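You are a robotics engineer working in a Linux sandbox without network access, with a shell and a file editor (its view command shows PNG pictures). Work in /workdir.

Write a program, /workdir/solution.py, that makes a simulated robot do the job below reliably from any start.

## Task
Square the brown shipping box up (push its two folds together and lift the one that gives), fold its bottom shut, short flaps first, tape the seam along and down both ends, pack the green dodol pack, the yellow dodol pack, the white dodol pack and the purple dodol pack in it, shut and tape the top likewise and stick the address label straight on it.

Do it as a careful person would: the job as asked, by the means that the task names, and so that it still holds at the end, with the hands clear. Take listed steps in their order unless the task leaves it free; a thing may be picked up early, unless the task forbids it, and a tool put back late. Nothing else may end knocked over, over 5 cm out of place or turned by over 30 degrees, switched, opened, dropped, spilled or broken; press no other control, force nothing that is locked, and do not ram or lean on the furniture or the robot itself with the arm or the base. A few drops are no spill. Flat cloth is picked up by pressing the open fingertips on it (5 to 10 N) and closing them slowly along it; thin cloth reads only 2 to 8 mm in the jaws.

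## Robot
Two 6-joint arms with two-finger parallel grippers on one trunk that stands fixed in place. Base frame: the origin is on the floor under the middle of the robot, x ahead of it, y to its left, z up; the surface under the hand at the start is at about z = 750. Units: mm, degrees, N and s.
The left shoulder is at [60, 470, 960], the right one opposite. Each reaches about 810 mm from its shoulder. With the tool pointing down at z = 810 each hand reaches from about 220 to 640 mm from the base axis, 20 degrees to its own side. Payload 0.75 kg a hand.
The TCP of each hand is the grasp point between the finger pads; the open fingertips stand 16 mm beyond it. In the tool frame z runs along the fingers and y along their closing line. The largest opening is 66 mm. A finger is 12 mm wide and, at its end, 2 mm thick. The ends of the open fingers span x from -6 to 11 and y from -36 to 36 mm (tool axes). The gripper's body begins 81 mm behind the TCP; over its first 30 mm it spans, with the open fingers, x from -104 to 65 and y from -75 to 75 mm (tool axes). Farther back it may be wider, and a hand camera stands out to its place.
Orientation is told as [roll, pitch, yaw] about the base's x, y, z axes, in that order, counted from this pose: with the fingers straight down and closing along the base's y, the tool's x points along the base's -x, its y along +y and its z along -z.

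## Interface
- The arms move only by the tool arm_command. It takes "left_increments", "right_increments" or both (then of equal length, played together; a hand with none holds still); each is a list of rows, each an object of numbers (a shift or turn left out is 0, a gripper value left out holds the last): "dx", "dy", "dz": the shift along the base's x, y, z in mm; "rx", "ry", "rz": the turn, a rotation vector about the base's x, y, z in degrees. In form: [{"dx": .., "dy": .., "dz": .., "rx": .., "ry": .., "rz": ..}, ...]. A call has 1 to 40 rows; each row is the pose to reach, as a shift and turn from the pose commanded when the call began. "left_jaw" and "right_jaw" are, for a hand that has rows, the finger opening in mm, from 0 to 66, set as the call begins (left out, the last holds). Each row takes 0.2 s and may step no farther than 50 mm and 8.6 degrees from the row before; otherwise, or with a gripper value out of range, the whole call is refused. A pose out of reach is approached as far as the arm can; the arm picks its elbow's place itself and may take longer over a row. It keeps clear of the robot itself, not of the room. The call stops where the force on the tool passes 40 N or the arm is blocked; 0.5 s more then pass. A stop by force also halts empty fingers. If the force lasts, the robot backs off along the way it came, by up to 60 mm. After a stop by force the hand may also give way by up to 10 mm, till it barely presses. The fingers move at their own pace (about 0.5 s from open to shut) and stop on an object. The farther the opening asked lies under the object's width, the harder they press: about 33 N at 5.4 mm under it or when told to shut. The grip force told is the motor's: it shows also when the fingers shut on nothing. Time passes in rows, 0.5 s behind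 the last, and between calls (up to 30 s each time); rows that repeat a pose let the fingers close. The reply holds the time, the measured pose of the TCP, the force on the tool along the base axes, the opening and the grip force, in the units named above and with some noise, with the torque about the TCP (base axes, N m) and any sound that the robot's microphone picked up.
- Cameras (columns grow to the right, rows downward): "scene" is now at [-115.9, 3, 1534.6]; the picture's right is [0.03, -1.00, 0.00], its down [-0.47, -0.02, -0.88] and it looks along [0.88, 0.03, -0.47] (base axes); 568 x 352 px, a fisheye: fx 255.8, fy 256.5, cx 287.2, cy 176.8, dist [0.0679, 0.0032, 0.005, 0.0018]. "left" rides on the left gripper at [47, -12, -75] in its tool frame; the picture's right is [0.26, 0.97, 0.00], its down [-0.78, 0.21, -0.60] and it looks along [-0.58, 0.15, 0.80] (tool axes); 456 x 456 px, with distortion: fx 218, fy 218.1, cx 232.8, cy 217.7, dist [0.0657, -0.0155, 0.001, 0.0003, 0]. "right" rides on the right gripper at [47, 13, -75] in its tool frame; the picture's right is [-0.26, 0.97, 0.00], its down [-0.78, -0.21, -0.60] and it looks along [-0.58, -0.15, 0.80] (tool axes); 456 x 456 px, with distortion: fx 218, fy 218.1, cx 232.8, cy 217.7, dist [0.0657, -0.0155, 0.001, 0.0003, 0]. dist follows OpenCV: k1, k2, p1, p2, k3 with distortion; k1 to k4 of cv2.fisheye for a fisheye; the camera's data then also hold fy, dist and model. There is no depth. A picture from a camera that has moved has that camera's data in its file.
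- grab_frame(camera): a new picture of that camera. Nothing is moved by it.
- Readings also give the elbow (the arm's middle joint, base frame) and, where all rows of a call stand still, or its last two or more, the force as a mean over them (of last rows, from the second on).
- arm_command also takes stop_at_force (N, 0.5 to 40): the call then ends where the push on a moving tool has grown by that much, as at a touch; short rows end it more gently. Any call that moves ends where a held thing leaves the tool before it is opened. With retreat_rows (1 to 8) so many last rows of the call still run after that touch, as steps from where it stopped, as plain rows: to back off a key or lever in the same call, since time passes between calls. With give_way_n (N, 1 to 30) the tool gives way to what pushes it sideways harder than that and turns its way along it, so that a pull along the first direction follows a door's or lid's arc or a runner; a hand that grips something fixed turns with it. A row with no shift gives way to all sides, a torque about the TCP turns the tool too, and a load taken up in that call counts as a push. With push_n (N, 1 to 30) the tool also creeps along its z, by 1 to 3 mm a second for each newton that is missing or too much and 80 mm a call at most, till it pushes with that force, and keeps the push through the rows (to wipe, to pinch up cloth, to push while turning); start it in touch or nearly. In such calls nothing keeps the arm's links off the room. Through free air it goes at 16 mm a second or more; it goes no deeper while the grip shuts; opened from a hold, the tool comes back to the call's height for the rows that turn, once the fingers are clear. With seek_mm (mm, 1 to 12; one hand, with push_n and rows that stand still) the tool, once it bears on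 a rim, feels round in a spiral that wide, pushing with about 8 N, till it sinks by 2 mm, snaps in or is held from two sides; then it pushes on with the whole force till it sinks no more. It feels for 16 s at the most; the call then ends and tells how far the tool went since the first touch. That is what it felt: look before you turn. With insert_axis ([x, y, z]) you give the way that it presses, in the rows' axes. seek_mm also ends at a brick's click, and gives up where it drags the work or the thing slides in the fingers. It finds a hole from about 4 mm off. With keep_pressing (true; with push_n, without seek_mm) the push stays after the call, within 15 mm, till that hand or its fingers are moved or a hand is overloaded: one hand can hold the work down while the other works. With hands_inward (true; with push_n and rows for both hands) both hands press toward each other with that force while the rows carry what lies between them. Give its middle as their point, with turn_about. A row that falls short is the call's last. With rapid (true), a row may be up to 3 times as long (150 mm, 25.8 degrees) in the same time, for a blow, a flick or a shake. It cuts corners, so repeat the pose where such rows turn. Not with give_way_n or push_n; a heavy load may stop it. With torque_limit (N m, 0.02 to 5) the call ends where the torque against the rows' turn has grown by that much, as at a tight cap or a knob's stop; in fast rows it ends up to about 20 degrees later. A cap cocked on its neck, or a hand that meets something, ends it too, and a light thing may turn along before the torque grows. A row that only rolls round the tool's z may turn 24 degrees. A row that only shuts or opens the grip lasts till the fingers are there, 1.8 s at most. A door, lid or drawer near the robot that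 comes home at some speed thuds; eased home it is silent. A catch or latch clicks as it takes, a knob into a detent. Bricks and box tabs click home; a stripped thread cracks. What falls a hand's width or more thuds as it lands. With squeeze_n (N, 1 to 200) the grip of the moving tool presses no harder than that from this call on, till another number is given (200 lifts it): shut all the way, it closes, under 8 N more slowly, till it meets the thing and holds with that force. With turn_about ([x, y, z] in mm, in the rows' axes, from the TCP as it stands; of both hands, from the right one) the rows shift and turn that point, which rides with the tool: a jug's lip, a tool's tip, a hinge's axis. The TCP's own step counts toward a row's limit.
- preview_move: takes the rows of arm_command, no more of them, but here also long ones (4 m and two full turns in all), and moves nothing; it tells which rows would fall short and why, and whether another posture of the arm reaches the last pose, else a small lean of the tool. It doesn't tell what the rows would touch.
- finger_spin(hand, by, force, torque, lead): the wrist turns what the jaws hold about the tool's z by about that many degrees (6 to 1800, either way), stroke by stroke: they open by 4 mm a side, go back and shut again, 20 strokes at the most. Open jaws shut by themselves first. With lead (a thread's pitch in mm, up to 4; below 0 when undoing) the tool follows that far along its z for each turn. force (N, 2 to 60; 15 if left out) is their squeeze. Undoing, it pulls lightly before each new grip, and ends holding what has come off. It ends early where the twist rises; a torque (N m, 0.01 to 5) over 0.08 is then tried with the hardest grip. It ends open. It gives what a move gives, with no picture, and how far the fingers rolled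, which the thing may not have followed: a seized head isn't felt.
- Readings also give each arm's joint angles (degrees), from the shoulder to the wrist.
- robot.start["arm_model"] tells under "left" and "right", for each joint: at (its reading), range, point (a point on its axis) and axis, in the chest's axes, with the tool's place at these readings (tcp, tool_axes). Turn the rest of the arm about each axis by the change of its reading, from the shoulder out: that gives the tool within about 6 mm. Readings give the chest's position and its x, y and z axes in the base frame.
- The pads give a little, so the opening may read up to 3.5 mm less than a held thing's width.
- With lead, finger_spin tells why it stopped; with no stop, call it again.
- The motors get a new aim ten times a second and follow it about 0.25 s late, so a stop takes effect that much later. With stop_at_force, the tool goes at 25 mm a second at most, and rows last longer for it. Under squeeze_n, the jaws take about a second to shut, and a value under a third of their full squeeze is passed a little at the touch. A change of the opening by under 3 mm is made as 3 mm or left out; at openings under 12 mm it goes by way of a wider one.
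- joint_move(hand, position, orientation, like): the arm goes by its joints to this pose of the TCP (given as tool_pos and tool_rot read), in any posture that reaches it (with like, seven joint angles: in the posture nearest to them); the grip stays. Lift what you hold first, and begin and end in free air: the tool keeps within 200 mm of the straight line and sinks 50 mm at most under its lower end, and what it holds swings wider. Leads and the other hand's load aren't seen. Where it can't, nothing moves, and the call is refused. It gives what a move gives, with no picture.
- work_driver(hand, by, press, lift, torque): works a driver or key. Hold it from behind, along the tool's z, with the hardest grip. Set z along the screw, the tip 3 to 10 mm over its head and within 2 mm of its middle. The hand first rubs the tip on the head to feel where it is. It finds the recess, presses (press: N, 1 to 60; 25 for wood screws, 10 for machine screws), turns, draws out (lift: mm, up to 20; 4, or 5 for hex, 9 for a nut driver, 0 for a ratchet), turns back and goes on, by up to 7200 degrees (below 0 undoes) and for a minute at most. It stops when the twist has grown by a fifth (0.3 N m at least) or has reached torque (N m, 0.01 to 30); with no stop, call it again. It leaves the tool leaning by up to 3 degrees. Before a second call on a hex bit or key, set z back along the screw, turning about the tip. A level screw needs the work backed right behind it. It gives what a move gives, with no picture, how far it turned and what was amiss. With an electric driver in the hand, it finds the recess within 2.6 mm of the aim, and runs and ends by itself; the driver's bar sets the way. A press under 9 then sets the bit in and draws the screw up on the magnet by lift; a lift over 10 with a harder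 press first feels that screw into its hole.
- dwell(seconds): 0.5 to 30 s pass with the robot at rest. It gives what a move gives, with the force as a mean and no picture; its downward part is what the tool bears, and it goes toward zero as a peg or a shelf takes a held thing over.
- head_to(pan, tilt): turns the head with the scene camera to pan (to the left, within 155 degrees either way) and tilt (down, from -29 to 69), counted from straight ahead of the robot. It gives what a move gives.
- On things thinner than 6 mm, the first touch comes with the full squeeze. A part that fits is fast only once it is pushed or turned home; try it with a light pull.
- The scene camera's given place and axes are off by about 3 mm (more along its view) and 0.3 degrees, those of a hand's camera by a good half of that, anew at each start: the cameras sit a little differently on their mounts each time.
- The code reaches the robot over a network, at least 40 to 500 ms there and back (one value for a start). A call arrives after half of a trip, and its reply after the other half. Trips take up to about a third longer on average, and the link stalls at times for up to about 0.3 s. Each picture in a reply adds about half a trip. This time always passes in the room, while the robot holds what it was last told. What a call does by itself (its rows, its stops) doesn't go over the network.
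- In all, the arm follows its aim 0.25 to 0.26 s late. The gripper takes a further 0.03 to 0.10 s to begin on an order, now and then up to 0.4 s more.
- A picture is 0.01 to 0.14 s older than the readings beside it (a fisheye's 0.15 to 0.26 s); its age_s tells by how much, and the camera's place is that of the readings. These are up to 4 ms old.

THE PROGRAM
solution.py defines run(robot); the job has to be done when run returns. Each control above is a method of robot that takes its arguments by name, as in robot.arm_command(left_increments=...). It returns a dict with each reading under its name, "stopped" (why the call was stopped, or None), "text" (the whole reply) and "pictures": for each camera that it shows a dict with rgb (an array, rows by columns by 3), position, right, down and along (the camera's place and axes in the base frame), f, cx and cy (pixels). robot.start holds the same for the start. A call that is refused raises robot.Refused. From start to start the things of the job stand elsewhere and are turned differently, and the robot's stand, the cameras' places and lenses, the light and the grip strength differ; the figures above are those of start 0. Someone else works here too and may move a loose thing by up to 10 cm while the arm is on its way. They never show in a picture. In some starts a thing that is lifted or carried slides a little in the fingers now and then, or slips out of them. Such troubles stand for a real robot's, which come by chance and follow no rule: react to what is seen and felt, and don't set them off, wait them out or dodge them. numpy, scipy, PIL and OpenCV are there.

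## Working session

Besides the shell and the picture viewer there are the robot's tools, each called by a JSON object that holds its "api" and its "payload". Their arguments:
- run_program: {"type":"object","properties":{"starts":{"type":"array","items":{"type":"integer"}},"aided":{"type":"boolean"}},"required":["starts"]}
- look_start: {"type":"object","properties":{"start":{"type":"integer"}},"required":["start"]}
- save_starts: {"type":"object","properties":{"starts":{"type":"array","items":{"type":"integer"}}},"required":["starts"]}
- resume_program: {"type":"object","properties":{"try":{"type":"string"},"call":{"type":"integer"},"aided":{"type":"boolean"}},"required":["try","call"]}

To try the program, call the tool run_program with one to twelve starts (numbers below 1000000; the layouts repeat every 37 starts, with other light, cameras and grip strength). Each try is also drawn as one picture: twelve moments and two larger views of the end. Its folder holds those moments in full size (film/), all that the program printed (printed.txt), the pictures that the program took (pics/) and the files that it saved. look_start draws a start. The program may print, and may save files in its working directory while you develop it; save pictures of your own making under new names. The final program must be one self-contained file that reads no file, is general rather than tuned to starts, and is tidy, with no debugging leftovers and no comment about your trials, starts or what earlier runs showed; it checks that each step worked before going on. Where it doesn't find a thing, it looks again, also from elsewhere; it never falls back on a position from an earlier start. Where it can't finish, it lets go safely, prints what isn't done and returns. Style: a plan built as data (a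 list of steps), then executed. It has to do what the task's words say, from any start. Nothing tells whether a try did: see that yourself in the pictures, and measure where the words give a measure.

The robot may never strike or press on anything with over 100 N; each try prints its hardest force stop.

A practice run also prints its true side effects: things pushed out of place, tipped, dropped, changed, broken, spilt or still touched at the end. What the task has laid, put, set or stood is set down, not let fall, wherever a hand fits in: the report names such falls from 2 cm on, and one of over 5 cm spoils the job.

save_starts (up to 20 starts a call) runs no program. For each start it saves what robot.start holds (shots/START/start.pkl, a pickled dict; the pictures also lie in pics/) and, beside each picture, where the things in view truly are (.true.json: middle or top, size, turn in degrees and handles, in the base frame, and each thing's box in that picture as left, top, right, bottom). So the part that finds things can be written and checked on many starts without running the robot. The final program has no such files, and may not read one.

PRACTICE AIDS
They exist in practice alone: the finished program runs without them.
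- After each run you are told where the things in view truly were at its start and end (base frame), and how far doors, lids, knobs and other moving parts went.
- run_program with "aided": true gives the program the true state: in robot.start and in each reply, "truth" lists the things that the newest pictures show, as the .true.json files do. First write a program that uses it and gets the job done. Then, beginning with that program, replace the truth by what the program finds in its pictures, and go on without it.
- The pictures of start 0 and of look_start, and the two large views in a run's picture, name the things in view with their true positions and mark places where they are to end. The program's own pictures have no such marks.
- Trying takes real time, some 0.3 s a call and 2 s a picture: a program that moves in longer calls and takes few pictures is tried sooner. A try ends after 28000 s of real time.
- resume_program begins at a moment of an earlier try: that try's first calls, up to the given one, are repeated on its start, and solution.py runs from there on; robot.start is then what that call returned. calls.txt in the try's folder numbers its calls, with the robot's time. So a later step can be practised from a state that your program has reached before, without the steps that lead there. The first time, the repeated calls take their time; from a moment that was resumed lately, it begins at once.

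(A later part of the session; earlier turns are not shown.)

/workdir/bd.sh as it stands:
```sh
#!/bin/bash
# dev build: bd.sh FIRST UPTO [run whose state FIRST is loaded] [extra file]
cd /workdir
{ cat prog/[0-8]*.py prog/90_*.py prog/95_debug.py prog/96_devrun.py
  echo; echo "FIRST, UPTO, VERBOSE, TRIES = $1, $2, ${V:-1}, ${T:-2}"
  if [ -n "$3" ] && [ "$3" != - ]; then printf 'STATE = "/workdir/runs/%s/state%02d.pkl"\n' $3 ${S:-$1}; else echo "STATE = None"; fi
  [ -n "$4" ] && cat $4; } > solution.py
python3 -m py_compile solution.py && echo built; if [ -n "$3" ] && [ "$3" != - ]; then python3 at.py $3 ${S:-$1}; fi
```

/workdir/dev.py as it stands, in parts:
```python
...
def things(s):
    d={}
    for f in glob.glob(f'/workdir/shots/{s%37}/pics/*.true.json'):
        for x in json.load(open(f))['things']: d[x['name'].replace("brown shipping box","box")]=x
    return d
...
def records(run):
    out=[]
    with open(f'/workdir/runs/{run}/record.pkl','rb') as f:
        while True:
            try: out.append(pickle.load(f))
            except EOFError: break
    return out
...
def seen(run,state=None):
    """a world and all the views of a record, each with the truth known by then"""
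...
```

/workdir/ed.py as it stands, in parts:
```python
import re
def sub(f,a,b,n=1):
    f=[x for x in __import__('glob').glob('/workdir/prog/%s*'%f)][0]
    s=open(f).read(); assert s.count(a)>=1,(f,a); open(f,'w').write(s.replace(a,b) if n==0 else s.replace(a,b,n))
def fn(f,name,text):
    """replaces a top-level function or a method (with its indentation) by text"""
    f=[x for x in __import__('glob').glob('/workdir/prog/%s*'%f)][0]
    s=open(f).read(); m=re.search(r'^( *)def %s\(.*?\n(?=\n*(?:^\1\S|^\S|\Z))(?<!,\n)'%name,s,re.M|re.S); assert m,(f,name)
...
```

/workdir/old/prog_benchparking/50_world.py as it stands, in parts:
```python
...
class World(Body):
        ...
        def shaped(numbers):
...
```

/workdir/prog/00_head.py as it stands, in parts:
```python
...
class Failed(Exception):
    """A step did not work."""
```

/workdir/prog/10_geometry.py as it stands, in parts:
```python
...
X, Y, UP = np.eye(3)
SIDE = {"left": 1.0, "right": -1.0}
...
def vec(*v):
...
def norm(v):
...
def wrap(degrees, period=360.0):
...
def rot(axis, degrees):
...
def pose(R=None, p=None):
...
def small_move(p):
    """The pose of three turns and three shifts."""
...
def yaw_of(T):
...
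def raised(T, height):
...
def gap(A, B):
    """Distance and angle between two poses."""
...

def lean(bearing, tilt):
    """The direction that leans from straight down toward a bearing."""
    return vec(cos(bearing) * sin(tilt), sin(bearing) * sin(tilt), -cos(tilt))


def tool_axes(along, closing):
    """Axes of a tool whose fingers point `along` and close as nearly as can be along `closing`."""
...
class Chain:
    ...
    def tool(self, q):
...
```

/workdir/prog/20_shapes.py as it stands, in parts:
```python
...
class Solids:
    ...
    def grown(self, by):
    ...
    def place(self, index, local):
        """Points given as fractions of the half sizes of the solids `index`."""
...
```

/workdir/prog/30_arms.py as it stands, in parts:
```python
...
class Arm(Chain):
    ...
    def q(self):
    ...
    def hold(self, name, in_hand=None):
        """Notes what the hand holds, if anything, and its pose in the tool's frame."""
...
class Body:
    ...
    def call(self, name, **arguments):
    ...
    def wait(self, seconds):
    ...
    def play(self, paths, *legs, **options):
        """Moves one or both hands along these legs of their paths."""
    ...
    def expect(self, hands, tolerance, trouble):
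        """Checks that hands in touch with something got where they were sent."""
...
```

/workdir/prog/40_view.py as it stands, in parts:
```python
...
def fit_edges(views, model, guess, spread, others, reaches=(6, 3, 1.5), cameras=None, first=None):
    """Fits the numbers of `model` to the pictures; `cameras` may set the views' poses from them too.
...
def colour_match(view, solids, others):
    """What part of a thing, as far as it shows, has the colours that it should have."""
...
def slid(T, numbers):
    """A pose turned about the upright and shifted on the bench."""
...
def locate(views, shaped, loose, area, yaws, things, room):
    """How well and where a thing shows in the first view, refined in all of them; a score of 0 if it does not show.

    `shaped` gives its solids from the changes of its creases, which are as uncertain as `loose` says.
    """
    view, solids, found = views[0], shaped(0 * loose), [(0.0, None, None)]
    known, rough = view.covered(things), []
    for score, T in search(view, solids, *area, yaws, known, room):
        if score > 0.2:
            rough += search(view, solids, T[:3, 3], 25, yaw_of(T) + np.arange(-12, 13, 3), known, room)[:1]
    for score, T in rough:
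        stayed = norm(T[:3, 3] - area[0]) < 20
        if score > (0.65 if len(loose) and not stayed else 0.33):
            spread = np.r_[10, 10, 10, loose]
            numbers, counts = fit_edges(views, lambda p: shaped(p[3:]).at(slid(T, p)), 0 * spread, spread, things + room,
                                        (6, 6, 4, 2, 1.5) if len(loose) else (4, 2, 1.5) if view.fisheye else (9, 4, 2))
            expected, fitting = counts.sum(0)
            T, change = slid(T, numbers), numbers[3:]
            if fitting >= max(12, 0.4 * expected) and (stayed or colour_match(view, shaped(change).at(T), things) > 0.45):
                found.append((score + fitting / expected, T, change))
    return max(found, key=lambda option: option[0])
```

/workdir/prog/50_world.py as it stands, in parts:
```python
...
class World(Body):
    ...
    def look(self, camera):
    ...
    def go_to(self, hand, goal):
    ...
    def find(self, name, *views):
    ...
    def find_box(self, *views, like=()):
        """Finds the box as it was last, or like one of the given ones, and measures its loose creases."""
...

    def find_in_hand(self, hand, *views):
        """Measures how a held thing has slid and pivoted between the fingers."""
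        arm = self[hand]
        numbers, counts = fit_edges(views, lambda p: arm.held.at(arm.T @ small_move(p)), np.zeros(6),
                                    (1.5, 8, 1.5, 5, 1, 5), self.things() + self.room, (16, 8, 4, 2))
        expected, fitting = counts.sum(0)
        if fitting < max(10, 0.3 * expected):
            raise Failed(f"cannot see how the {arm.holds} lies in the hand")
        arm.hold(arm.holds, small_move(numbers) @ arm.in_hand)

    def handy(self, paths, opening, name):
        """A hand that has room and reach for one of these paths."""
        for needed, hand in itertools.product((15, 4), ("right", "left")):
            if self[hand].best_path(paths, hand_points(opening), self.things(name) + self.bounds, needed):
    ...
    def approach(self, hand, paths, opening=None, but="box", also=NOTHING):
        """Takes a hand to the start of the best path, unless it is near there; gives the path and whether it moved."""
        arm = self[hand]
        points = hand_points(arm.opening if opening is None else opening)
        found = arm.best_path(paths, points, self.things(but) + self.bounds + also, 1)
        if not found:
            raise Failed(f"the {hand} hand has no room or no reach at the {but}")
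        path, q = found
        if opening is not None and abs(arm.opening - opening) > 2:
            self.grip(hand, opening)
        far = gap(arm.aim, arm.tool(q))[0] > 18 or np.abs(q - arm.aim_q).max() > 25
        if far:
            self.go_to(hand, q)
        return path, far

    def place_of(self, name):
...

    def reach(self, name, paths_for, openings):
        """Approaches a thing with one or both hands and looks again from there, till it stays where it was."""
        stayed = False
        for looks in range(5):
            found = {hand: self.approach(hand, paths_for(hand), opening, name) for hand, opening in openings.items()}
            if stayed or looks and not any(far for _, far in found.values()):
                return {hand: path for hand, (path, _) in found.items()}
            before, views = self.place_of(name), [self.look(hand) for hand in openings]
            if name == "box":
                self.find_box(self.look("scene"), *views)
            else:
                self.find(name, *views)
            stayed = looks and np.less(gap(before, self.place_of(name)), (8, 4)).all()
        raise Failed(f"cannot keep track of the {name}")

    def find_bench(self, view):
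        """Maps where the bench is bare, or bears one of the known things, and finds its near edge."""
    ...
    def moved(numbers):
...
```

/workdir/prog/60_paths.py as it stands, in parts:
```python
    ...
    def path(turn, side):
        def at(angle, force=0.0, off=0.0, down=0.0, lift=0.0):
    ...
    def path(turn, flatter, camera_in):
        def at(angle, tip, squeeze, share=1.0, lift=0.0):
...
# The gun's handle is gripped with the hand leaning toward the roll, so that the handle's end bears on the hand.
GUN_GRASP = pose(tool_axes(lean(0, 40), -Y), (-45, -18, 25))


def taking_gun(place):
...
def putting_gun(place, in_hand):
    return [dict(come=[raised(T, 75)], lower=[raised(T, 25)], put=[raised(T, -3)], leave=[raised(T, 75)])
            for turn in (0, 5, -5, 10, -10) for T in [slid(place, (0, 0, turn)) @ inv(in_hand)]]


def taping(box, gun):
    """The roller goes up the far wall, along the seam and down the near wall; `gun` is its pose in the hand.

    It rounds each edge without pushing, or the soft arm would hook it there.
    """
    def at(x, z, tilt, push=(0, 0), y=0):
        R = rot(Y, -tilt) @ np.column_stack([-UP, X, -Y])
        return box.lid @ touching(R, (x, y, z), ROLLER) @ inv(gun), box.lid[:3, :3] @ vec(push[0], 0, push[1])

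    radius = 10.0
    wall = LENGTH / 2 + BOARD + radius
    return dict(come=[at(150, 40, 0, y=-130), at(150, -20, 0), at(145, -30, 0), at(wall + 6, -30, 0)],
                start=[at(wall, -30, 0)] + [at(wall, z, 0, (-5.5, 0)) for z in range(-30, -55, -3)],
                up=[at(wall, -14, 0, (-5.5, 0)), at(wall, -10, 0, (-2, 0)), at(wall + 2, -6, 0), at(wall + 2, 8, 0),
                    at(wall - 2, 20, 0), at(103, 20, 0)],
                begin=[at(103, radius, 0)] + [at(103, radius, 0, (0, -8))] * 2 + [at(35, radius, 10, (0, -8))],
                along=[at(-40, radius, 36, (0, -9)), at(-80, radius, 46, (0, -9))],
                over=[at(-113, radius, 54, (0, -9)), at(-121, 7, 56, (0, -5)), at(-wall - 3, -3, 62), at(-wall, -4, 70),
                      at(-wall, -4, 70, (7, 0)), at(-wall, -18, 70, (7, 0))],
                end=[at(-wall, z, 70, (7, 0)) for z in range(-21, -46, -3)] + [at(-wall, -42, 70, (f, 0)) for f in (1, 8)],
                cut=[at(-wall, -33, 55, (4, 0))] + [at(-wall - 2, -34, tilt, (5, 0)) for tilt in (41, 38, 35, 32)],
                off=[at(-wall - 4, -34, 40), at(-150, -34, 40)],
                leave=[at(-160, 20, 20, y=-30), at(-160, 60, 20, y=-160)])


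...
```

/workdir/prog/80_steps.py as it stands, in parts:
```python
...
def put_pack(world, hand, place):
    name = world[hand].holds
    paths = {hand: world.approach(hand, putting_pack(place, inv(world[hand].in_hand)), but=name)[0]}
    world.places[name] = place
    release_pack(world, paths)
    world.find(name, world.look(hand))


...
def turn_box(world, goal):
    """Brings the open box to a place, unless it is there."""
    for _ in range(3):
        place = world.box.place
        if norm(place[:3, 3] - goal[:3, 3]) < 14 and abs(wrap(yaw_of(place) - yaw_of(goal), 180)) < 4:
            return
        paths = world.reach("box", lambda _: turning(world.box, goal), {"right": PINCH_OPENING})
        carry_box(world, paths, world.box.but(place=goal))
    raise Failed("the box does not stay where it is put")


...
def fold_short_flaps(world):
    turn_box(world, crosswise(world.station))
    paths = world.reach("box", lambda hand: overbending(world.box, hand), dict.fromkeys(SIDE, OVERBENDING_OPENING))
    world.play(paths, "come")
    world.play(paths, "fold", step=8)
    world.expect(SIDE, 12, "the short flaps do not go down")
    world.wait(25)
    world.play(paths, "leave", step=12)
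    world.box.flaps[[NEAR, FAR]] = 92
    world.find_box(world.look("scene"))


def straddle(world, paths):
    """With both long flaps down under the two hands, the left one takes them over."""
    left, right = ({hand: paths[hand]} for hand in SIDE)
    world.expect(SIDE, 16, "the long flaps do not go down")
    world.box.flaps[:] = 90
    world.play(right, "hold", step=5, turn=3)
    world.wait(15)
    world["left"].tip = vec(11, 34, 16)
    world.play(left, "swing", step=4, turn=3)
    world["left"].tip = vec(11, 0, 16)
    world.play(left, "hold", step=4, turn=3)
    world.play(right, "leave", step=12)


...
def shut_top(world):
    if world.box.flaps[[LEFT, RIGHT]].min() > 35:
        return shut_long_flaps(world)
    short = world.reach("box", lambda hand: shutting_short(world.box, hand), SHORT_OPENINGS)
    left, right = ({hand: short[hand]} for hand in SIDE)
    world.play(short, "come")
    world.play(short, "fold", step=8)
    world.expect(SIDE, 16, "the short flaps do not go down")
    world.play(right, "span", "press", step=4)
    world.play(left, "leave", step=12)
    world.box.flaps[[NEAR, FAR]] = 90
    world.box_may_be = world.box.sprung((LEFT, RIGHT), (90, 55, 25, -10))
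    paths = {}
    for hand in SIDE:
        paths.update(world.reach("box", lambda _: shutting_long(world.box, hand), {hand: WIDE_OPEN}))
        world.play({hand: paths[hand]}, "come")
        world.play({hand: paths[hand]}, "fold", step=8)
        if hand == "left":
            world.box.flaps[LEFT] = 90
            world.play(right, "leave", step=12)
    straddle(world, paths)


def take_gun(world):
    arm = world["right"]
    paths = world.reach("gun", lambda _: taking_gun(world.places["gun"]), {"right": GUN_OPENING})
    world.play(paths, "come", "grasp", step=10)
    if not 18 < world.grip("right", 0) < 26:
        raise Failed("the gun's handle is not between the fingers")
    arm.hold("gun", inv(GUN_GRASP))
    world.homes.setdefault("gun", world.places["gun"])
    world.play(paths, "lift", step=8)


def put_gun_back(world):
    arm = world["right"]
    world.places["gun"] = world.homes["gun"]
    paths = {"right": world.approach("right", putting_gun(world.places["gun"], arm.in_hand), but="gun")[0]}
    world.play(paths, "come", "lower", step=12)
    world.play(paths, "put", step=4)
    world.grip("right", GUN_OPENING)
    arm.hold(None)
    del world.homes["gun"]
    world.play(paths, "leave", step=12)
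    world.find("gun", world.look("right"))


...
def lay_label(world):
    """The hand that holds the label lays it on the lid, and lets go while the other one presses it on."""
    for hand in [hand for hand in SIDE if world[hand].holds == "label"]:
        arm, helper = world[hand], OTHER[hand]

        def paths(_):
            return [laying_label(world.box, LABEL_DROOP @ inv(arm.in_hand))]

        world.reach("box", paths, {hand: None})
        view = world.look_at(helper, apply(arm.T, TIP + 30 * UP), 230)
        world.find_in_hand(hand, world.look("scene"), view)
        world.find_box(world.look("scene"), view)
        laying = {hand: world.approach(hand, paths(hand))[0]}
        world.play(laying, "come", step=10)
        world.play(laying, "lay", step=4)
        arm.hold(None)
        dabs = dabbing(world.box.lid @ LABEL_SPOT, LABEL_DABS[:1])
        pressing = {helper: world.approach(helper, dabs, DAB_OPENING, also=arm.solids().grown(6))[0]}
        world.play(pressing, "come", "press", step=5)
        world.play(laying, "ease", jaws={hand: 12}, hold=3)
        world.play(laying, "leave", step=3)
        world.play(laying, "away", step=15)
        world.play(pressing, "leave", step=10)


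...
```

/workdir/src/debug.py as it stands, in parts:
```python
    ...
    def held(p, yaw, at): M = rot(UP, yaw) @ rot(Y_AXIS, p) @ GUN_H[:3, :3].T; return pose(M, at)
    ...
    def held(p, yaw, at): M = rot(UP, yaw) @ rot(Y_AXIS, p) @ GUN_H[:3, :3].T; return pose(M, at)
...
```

View /workdir/v/a.png

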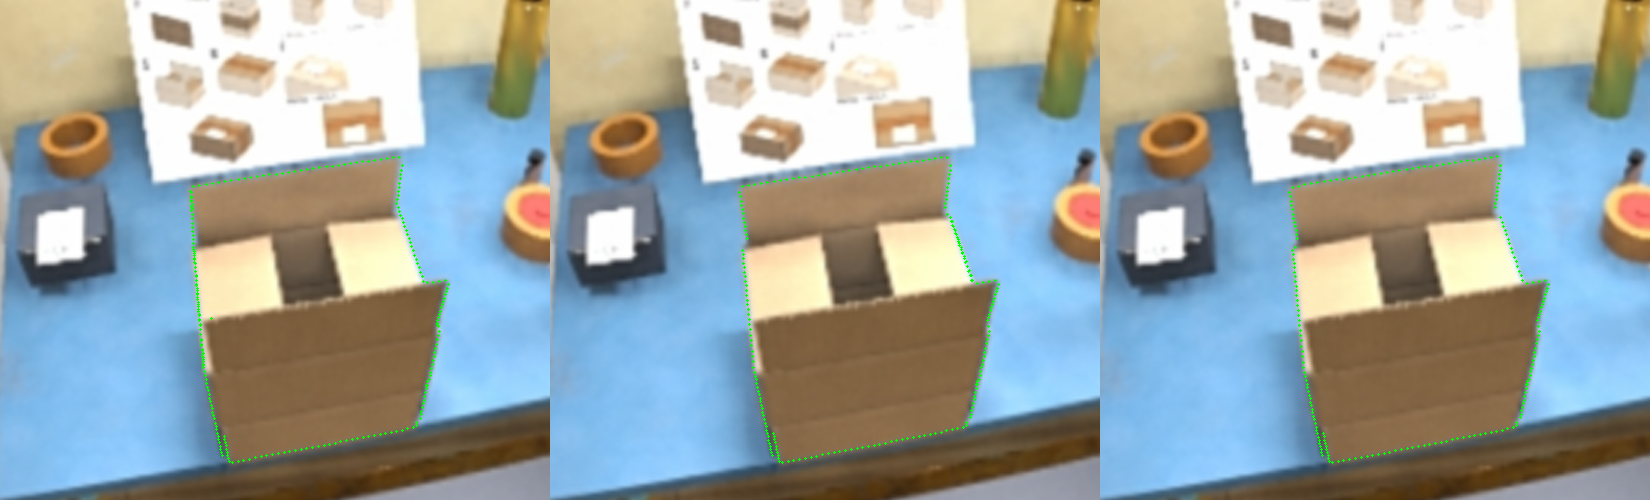

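```bash
cd /workdir && cat > /tmp/b.py <<'E'
from dev import *
for run in sorted(glob.glob('runs/08[2-9]_start*')):
    run=run[5:]; log=records(run); last={}; out=[]
    for i,(n,a,r) in enumerate(log):
        for x in r.get('truth',[]):
            k=x['name']
            if 'flap' in k or 'wall' in k or 'inside' in k: continue
            p=np.array(x['centre'])
            if k in last and 8<norm(p-last[k][0]) and abs(p[2]-last[k][0][2])<3:
                near=min(norm(np.array(q[h+'_tool_pos'])-p) for _,_,q in log[last[k][1]:i+1] if 'left_tool_pos' in q for h in SIDE) if any('left_tool_pos' in q for _,_,q in log[last[k][1]:i+1]) else 999
                if near>140 or 'pack' in k and near>45: out.append('%s %d>%d %s near %.0f'%(k,last[k][1],i,(p-last[k][0]).round(),near))
            last[k]=(p,i)
    if out: print(run,out)
E
python3 /tmp/b.py | cut -c1-330
```

```text
082_start0 ['dodol bar 201>201 [-66.   0.   0.] near 999', 'dodol bar 201>230 [66.  0.  0.] near 262', 'dodol bar 235>235 [-66.   0.   0.] near 999', 'dodol bar 235>236 [66.  0.  0.] near 261', 'dodol bar 236>236 [-66.   0.   0.] near 284', 'dodol bar 236>392 [66.  0.  0.] near 261', 'dodol bar 392>392 [-66.   0.   0.] near 999'
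082_start2 ['dodol bar 202>202 [-66.   0.   0.] near 999', 'dodol bar 202>236 [66.  0.  0.] near 262', 'dodol bar 241>241 [-66.   0.   0.] near 999', 'dodol bar 241>242 [66.  0.  0.] near 262', 'dodol bar 242>242 [-66.   0.   0.] near 275', 'dodol bar 242>382 [66.  0.  0.] near 262', 'dodol bar 383>383 [-66.   0.   0.] near 267'
082_start3 ['dodol bar 202>202 [-66.   0.   0.] near 999', 'dodol bar 202>235 [66.  0.  0.] near 250', 'dodol bar 240>240 [-66.   0.   0.] near 276', 'dodol bar 240>382 [66.  0.  0.] near 258', 'dodol bar 382>382 [-66.   0.   0.] near 999', 'dodol bar 382>383 [66.  0.  0.] near 246', 'dodol bar 383>383 [-66.   0.   0.] near 262'
083_start1 ['dodol bar 117>133 [66.  0.  0.] near 381', 'dodol bar 135>136 [-66.   0.   0.] near 448', 'dodol bar 137>215 [66.  0.  0.] near 343', 'dodol bar 249>249 [-66.   0.   0.] near 373', 'dodol bar 249>393 [66.  0.  0.] near 347', 'dodol bar 393>393 [-66.   0.   0.] near 999', 'dodol bar 393>394 [66.  0.  0.] near 351', '
083_start4 ['dodol bar 124>124 [66.  0.  0.] near 999', 'dodol bar 128>128 [66.  0.  0.] near 999', 'dodol bar 130>130 [-66.   0.   0.] near 999', 'dodol bar 132>132 [-66.   0.   0.] near 999', 'dodol bar 132>244 [66.  0.  0.] near 253', 'dodol bar 244>244 [-66.   0.   0.] near 999', 'dodol bar 244>276 [66.  0.  0.] near 266', '
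083_start5 ['green dodol pack 51>52 [50.  7.  0.] near 104', 'green dodol pack 52>53 [18.  2.  0.] near 87', 'dodol bar 225>225 [-66.   0.   0.] near 999', 'dodol bar 225>253 [66.  0.  0.] near 278', 'dodol bar 258>258 [-66.   0.   0.] near 999', 'dodol bar 258>259 [66.  0.  0.] near 277', 'dodol bar 259>259 [-66.   0.   0.] nea
083_start6 ['dodol bar 206>206 [-66.   0.   0.] near 999', 'dodol bar 206>233 [66.  0.  0.] near 250', 'dodol bar 238>238 [-66.   0.   0.] near 999', 'dodol bar 238>239 [66.  0.  0.] near 250', 'dodol bar 239>239 [-66.   0.   0.] near 269', 'green dodol pack 369>370 [-6. -9.  0.] near 132', 'white dodol pack 369>370 [-7. -9.  0.
083_start7 ['brown shipping box 129>130 [-43. -47.  -2.] near 166', 'dodol bar 116>218 [66.  0.  0.] near 262', 'dodol bar 264>264 [-66.   0.   0.] near 999', 'dodol bar 264>265 [66.  0.  0.] near 274', 'dodol bar 265>265 [-66.   0.   0.] near 282', 'dodol bar 265>415 [66.  0.  0.] near 266', 'dodol bar 415>415 [-66.   0.   0.] 
084_start10 ['dodol bar 249>249 [-66.   0.   0.] near 311', 'brown shipping box 279>280 [-31. 154.  -2.] near 171', 'dodol bar 249>389 [66.  0.  0.] near 282', 'dodol bar 390>390 [-66.   0.   0.] near 298', 'dodol bar 390>391 [66.  0.  0.] near 265', 'dodol bar 391>391 [-66.   0.   0.] near 297', 'dodol bar 391>392 [66.  0.  0.]
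084_start11 ['dodol bar 254>254 [-66.   0.   0.] near 282', 'brown shipping box 284>285 [-29. 151.  -2.] near 170', 'green dodol pack 399>400 [-6. -8.  0.] near 135', 'white dodol pack 399>400 [-7. -8.  0.] near 115', 'dodol bar 254>407 [66.  0.  0.] near 263', 'dodol bar 407>407 [-66.   0.   0.] near 999', 'dodol bar 407>408 [6
084_start4 ['dodol bar 205>205 [-66.   0.   0.] near 999', 'dodol bar 205>235 [66.  0.  0.] near 266', 'dodol bar 240>240 [-66.   0.   0.] near 999', 'dodol bar 240>241 [66.  0.  0.] near 265', 'dodol bar 241>241 [-66.   0.   0.] near 280', 'brown shipping box 270>271 [-34. 154.   0.] near 170', 'dodol bar 241>380 [66.  0.  0.] 
084_start8 ['white dodol pack 79>80 [22. -1.  0.] near 89', 'white dodol pack 80>81 [30. -3.  0.] near 104', 'dodol bar 41>224 [66.  0.  0.] near 222', 'dodol bar 224>224 [-66.   0.   0.] near 999', 'brown shipping box 237>238 [-10.   3.   0.] near 211', 'brown shipping box 238>239 [-12.   0.  -1.] near 217', 'dodol bar 253>254 
084_start9 ['dodol bar 216>216 [-66.   0.   0.] near 999']
```

```bash
cd /workdir && cat > /tmp/b.py <<'E'
from dev import *
for run,a,b,k in (('083_start5',48,60,'green'),('084_start8',76,88,'white')):
    log=records(run)
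    for i in range(a,b):
        n,g,r=log[i]; x=[x for x in r.get('truth',[]) if x['name'].startswith(k)]
        print(i,n[:5],r.get('time_s'),r.get('left_tool_pos'),r.get('left_gripper_width'),x and (x[0]['centre'],x[0]['yaw']))
E
python3 /tmp/b.py | cut -c1-200
```

```text
48 arm_c 187.7 [364.2, 524.0, 1176.6] 66.1 ([330.0, 192.0, 768.0], -3.0)
49 grab_ None None None ([330.0, 192.0, 768.0], -3.0)
50 arm_c 193.7 [364.1, 524.3, 1176.7] 60.9 ([330.0, 192.0, 768.0], -3.0)
51 arm_c 201.3 [318.7, 195.5, 848.3] 60.9 ([334.0, 193.0, 768.0], -3.0)
52 grab_ None None None ([384.0, 200.0, 768.0], -3.0)
53 arm_c 203.6 [368.3, 200.2, 848.5] 60.9 ([402.0, 202.0, 768.0], -3.0)
54 grab_ None None None ([402.0, 202.0, 768.0], -3.0)
55 arm_c 205.6 [391.3, 202.8, 848.6] 60.9 ([402.0, 202.0, 768.0], -3.0)
56 grab_ None None None ([402.0, 202.0, 768.0], -3.0)
57 arm_c 208.3 [403.7, 201.4, 780.0] 60.9 ([402.0, 202.0, 768.0], -3.0)
58 arm_c 210.1 [405.2, 201.5, 780.1] 47.2 ([402.0, 201.0, 768.0], -3.0)
59 arm_c 212.0 [397.0, 202.7, 844.8] 47.2 ([394.0, 202.0, 833.0], -3.0)
76 grab_ None None None ([525.0, 267.0, 768.0], 156.0)
77 arm_c 273.1 [369.8, 508.0, 1167.4] 62.5 ([525.0, 267.0, 768.0], 156.0)
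78 arm_c 273.9 [364.1, 520.0, 1172.5] 62.5 ([525.0, 267.0, 768.0], 156.0)
79 grab_ None None None ([525.0, 267.0, 768.0], 156.0)
80 arm_c 279.6 [514.5, 272.0, 850.7] 62.5 ([547.0, 266.0, 768.0], 157.0)
81 grab_ None None None ([577.0, 263.0, 768.0], 158.0)
82 arm_c 282.1 [567.9, 271.6, 848.4] 62.5 ([577.0, 263.0, 768.0], 158.0)
83 grab_ None None None ([577.0, 263.0, 768.0], 158.0)
84 arm_c 284.6 [579.5, 267.1, 781.0] 62.5 ([577.0, 263.0, 768.0], 158.0)
85 arm_c 286.5 [581.4, 265.5, 781.2] 47.4 ([578.0, 266.0, 768.0], 157.0)
86 arm_c 288.3 [571.5, 268.8, 840.8] 47.4 ([568.0, 269.0, 828.0], 157.0)
87 arm_c 297.0 [135.0, 168.9, 941.3] 47.4 ([130.0, 168.0, 929.0], 103.0)
```

```bash
cd /workdir && python3 - <<'E'
from ed import *
fn('50','reach','''
    def reach(self, name, paths_for, openings):
        """Approaches a thing with one or both hands and looks again from there, till it is where it was last seen."""
        stayed = False
        for _ in range(7):
            paths = {hand: self.approach(hand, paths_for(hand), opening, name) for hand, opening in openings.items()}
            if stayed:
                return paths
            before, views = self.place_of(name), [self.look(hand) for hand in openings]
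            if name == "box":
                self.find_box(self.look("scene"), *views)
            else:
                self.find(name, *views)
            stayed = alike(before, self.place_of(name), 8, 4)
        raise Failed(f"cannot keep track of the {name}")
''')
sub('50','''"""Takes a hand to the start of the best path, unless it is near there; gives the path and whether it moved."""''','''"""Takes a hand to the start of the best path, unless it is near there, and gives that path."""''')
sub('50','''        far = gap(arm.aim, arm.tool(q))[0] > 18 or np.abs(q - arm.aim_q).max() > 25
        if far:
            self.go_to(hand, q)
        return path, far
''','''        if gap(arm.aim, arm.tool(q))[0] > 18 or np.abs(q - arm.aim_q).max() > 25:
            self.go_to(hand, q)
        return path
''')
sub('10','''def lean(bearing''','''def alike(A, B, distance, turn):
    """Whether two places on the bench are about the same, half turns aside."""
    return gap(A, B)[0] < distance and abs(wrap(yaw_of(A) - yaw_of(B), 180)) < turn


def lean(bearing''')
sub('80','''        place = world.box.place
        if norm(place[:3, 3] - goal[:3, 3]) < 14 and abs(wrap(yaw_of(place) - yaw_of(goal), 180)) < 4:
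''','''        if alike(world.box.place, goal, 14, 4):
''')
sub('80','but=name)[0]}','but=name)}')
sub('80','paths(hand))[0]}','paths(hand))}')
sub('80','.grown(6))[0]}','.grown(6))}')
sub('80','''    paths = {"right": world.approach("right", putting_gun(world.places["gun"], arm.in_hand), but="gun")[0]}
''','''    paths = {"right": world.approach("right", putting_gun(world.places["gun"], arm.in_hand), but="gun")}
''')
sub('60','''    return [dict(come=[raised(T, 75)], lower=[raised(T, 25)], put=[raised(T, -3)], leave=[raised(T, 75)])
            for turn in (0, 5, -5, 10, -10) for T in [slid(place, (0, 0, turn)) @ inv(in_hand)]]''',
'''    return [dict(come=[raised(T, 75)], lower=[raised(T, 25)], put=[raised(T, -3)], leave=[raised(T, 75)])
            for grasp in (inv(in_hand), GUN_GRASP) for turn in (0, 5, -5, 10, -10)
            for T in [slid(place, (0, 0, turn)) @ grasp]]''')
sub('60','''GUN_GRASP = pose(tool_axes(lean(0, 40), -Y), (-45, -18, 25))
''','''GUN_GRASP = pose(tool_axes(lean(0, 40), -Y), (-45, -18, 25))
GUN_SETTLED = small_move(vec(1, -7.5, 0.5, -1, 0, 6)) @ inv(GUN_GRASP)
''')
sub('80','arm.hold("gun", inv(GUN_GRASP))','arm.hold("gun", GUN_SETTLED)')
fn('50','find_in_hand','''
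    def find_in_hand(self, hand, *views):
        """Measures how a held thing has slid and pivoted between the fingers."""
        arm, found = self[hand], []
        for doubt, guess in ((0, np.zeros(6)), (0.05, vec(0, -8, 0, 0, 0, 6)), (0.05, vec(0, 8, 0, 0, 0, -6))):
            numbers, counts = fit_edges(views, lambda p: arm.held.at(arm.T @ small_move(p)), guess,
                                        (1.5, 8, 1.5, 5, 1, 5), self.things() + self.room, (12, 8, 4, 2))
            found.append((counts[:, 1].sum() / max(counts[:, 0].sum(), 30) - doubt, numbers))
        fit, numbers = max(found, key=lambda option: option[0])
        if fit < 0.3:
            raise Failed(f"cannot see how the {arm.holds} lies in the hand")
        arm.hold(arm.holds, small_move(numbers) @ arm.in_hand)
''')
sub('40','''            if fitting >= max(12, 0.4 * expected) and (stayed or colour_match(view, shaped(change).at(T), things) > 0.45):
''','''            needed = 0.4 if not len(loose) else 0.5 if stayed else 0.62
            if fitting >= max(12, needed * expected) and (stayed or colour_match(view, shaped(change).at(T), things) > 0.45):
''')
fn('30','expect','''
    def arrived(self, tolerance):
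        """Whether both hands, in touch with something, got where they were sent."""
        return all(gap(arm.T, arm.aim)[0] < tolerance for arm in self.arms.values())
''')
sub('80','''    world.expect(SIDE, 12, "the short flaps do not go down")
    world.wait(25)
    world.play(paths, "leave", step=12)
''','''    down = world.arrived(19)
    world.wait(25)
    world.play(paths, "leave", step=12)
    if not down:
        raise Failed("the short flaps do not go down")
''')
sub('80','''    world.expect(SIDE, 16, "the long flaps do not go down")
''','''    if not world.arrived(18):
        raise Failed("the long flaps do not go down")
''')
sub('80','''    world.expect(SIDE, 16, "the short flaps do not go down")
''','''    if not world.arrived(18):
        raise Failed("the short flaps do not go down")
''')
E
grep -n "approach(.*\[0\]" prog/*.py
cat > /tmp/b.py <<'E'
from dev import *
for run in sorted(glob.glob('runs/08[2-9]_start*')):
    run=run[5:]
    if not os.path.exists(f'runs/{run}/state16.pkl'): continue
    log=records(run); L=B=None
    for n,a,r in log[-14:]:
        for x in r.get('truth',[]):
            if x['name']=='address label': L=x
            if x['name']=='brown shipping box': B=x
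    if L and B:
        d=rot(UP,-B['yaw'])@(np.array(L['centre'])-B['centre']); print(run,'skew',wrap(L['yaw']+90-B['yaw'],180),'at',d,L.get('tilt'))
E
python3 /tmp/b.py
```

```text
082_start0 skew -2.0 at [ -0.8 -45.6  50. ] 0
082_start2 skew 0.0 at [  0.6 -47.5  50. ] 0
083_start1 skew 0.0 at [  0.5 -46.1  50. ] 0
083_start5 skew 1.0 at [  0.7 -46.1  50. ] 0
083_start6 skew 1.0 at [ -1.2 -49.1  50. ] 0
083_start7 skew 1.0 at [ -1.3 -46.9  50. ] 0
084_start10 skew 1.0 at [ -0.9 -46.1  50. ] 0
084_start11 skew -1.0 at [  2.1 -46.5  50. ] 0
084_start4 skew 0.0 at [  1.4 -45.7  50. ] 0
084_start8 skew 0.0 at [ -0.4 -48.8  50. ] 0
```

```bash
cd /workdir && cat > /tmp/rips.py <<'E'
from dev import *
for run in sorted(sum((glob.glob('runs/'+a+'*') for a in sys.argv[1:]),[])):
    run=run[5:]; log=records(run); s=''; on=False
    for i,(n,a,r) in enumerate(log):
        if n!='arm_command' or 'right_gripper_width' not in r: continue
        held=19<r['right_gripper_width']<26 and r['right_tool_pos'][2]>900 and r['right_tool_pos'][1]>-200
        if held:
            h=''.join({'rip':'r','snap':'S'}.get(x,'?') for x in re.findall(r"\w+"," ".join(re.findall(r"heard:(.*)",r["text"]))))
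            if not on: s+='\n%s@%d '%(run[1:3]+'_'+run[9:],i)
            s+=(h+' ') if h else '.'
        on=held
    print(s.strip())
E
python3 /tmp/rips.py 082 083 084 | grep r
```

```text
82_0@205 ..r ...r rrrr r .rrrrr r .rrr ....r .S ...
82_0@400 ..r ....r rrrr rr .rrrr r .rrr ..r .S ...
82_2@206 r .....r ....rrrr rr .rrrr rr .rr ...r ...S ...
82_2@422 ..r ...r rrrrr rr .rrrr rr .rr .r .S ...
82_3@206 ..r ...r rrrr r .rrrrr r .rrr r .....r ..S ...
82_3@390 ..r .....r rrrr r r rrrr rr .rr ....r .S ...
83_1@219 ..r ...r rrrr r .rrrrr r r rr ...r .S ...
83_1@405 r ......r .Sr Srrrrr r .rrrrr rr .rr .r .S ...
83_4@248 ..r ........rrr r r rrrr r r rr ..r ..S ...
83_4@318 ..r ........rrrrr r .rrrrr r .rrr ....r ....S ...
83_5@229 ..r ...r rrrr r .rrrrr rr .rr r ......S .
83_5@413 ..r ....r rrrr rr .rrrr r r rrr ..Sr .S ...
83_6@210 ..r ..r rrrrr r .rrrrr r .rr ..r ..S ...
83_6@385 ..r ...r rrrrr r .rrrr r .rrr .r ....S ...
83_7@225 ..r ..r rrrr r r rrrr r .rrrr ..................S .
83_7@427 ..r .....r rrrr rr .rrrr r r rr ..r ....S ...
84_10@218 ..r ..r rrrr r .rrrrr rr .rr ..r ......S .
84_10@397 ..r ....r rrrr r r rrrr r .rrr ..r .S ...
84_11@221 ..r ....r rrrr r r rrrrr r .rr ..r ......S .
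84_11@415 ..r ....r rrrr r r rrrr rr .rrr ..Sr .S ...
84_4@209 ..r ..r rrrr r .rrrrr rr .rr ....r ...S ...
84_4@388 ..r ....r rrrr rr .rrrr rr .rr .r .S ...
84_8@229 ..r ..r rrrrr r .rrrr .r rr ..r ......S .
84_8@464 ..r .....r rrrr rr .rrrr r .rrr r ..Sr .S ...
84_9@220 ..r ........rrrr rr .rrrr r .rr .................S .
```

```bash
cd /workdir && cp /tmp/rips.py rips.py && python3 - <<'E'
from ed import *
sub('60','for tilt in (41, 38, 35, 32)],','for tilt in range(41, 25, -3)],')
E
python3 dry.py 3 9 12 | cut -c1-200; V=0 T=4 ./bd.sh 0 16
```

```text
3 st 385,-40 l:g l:y l:w l:p R 490,-177,-90>450,-120,-90 sq 450,-120,-90 label left 0 +1 t1253 cpu9
9 st 385,-40 l:g l:y l:w l:p R 444,-295,-93>435,-260,-93 sq 438,-210,-93 label left 0 -1 t1254 cpu8
12 st 385,-40 l:g l:y l:w l:p R 440,-206,-98>405,-180,-98 sq 405,-180,-98 label left 0 +1 t1244 cpu9
built
```

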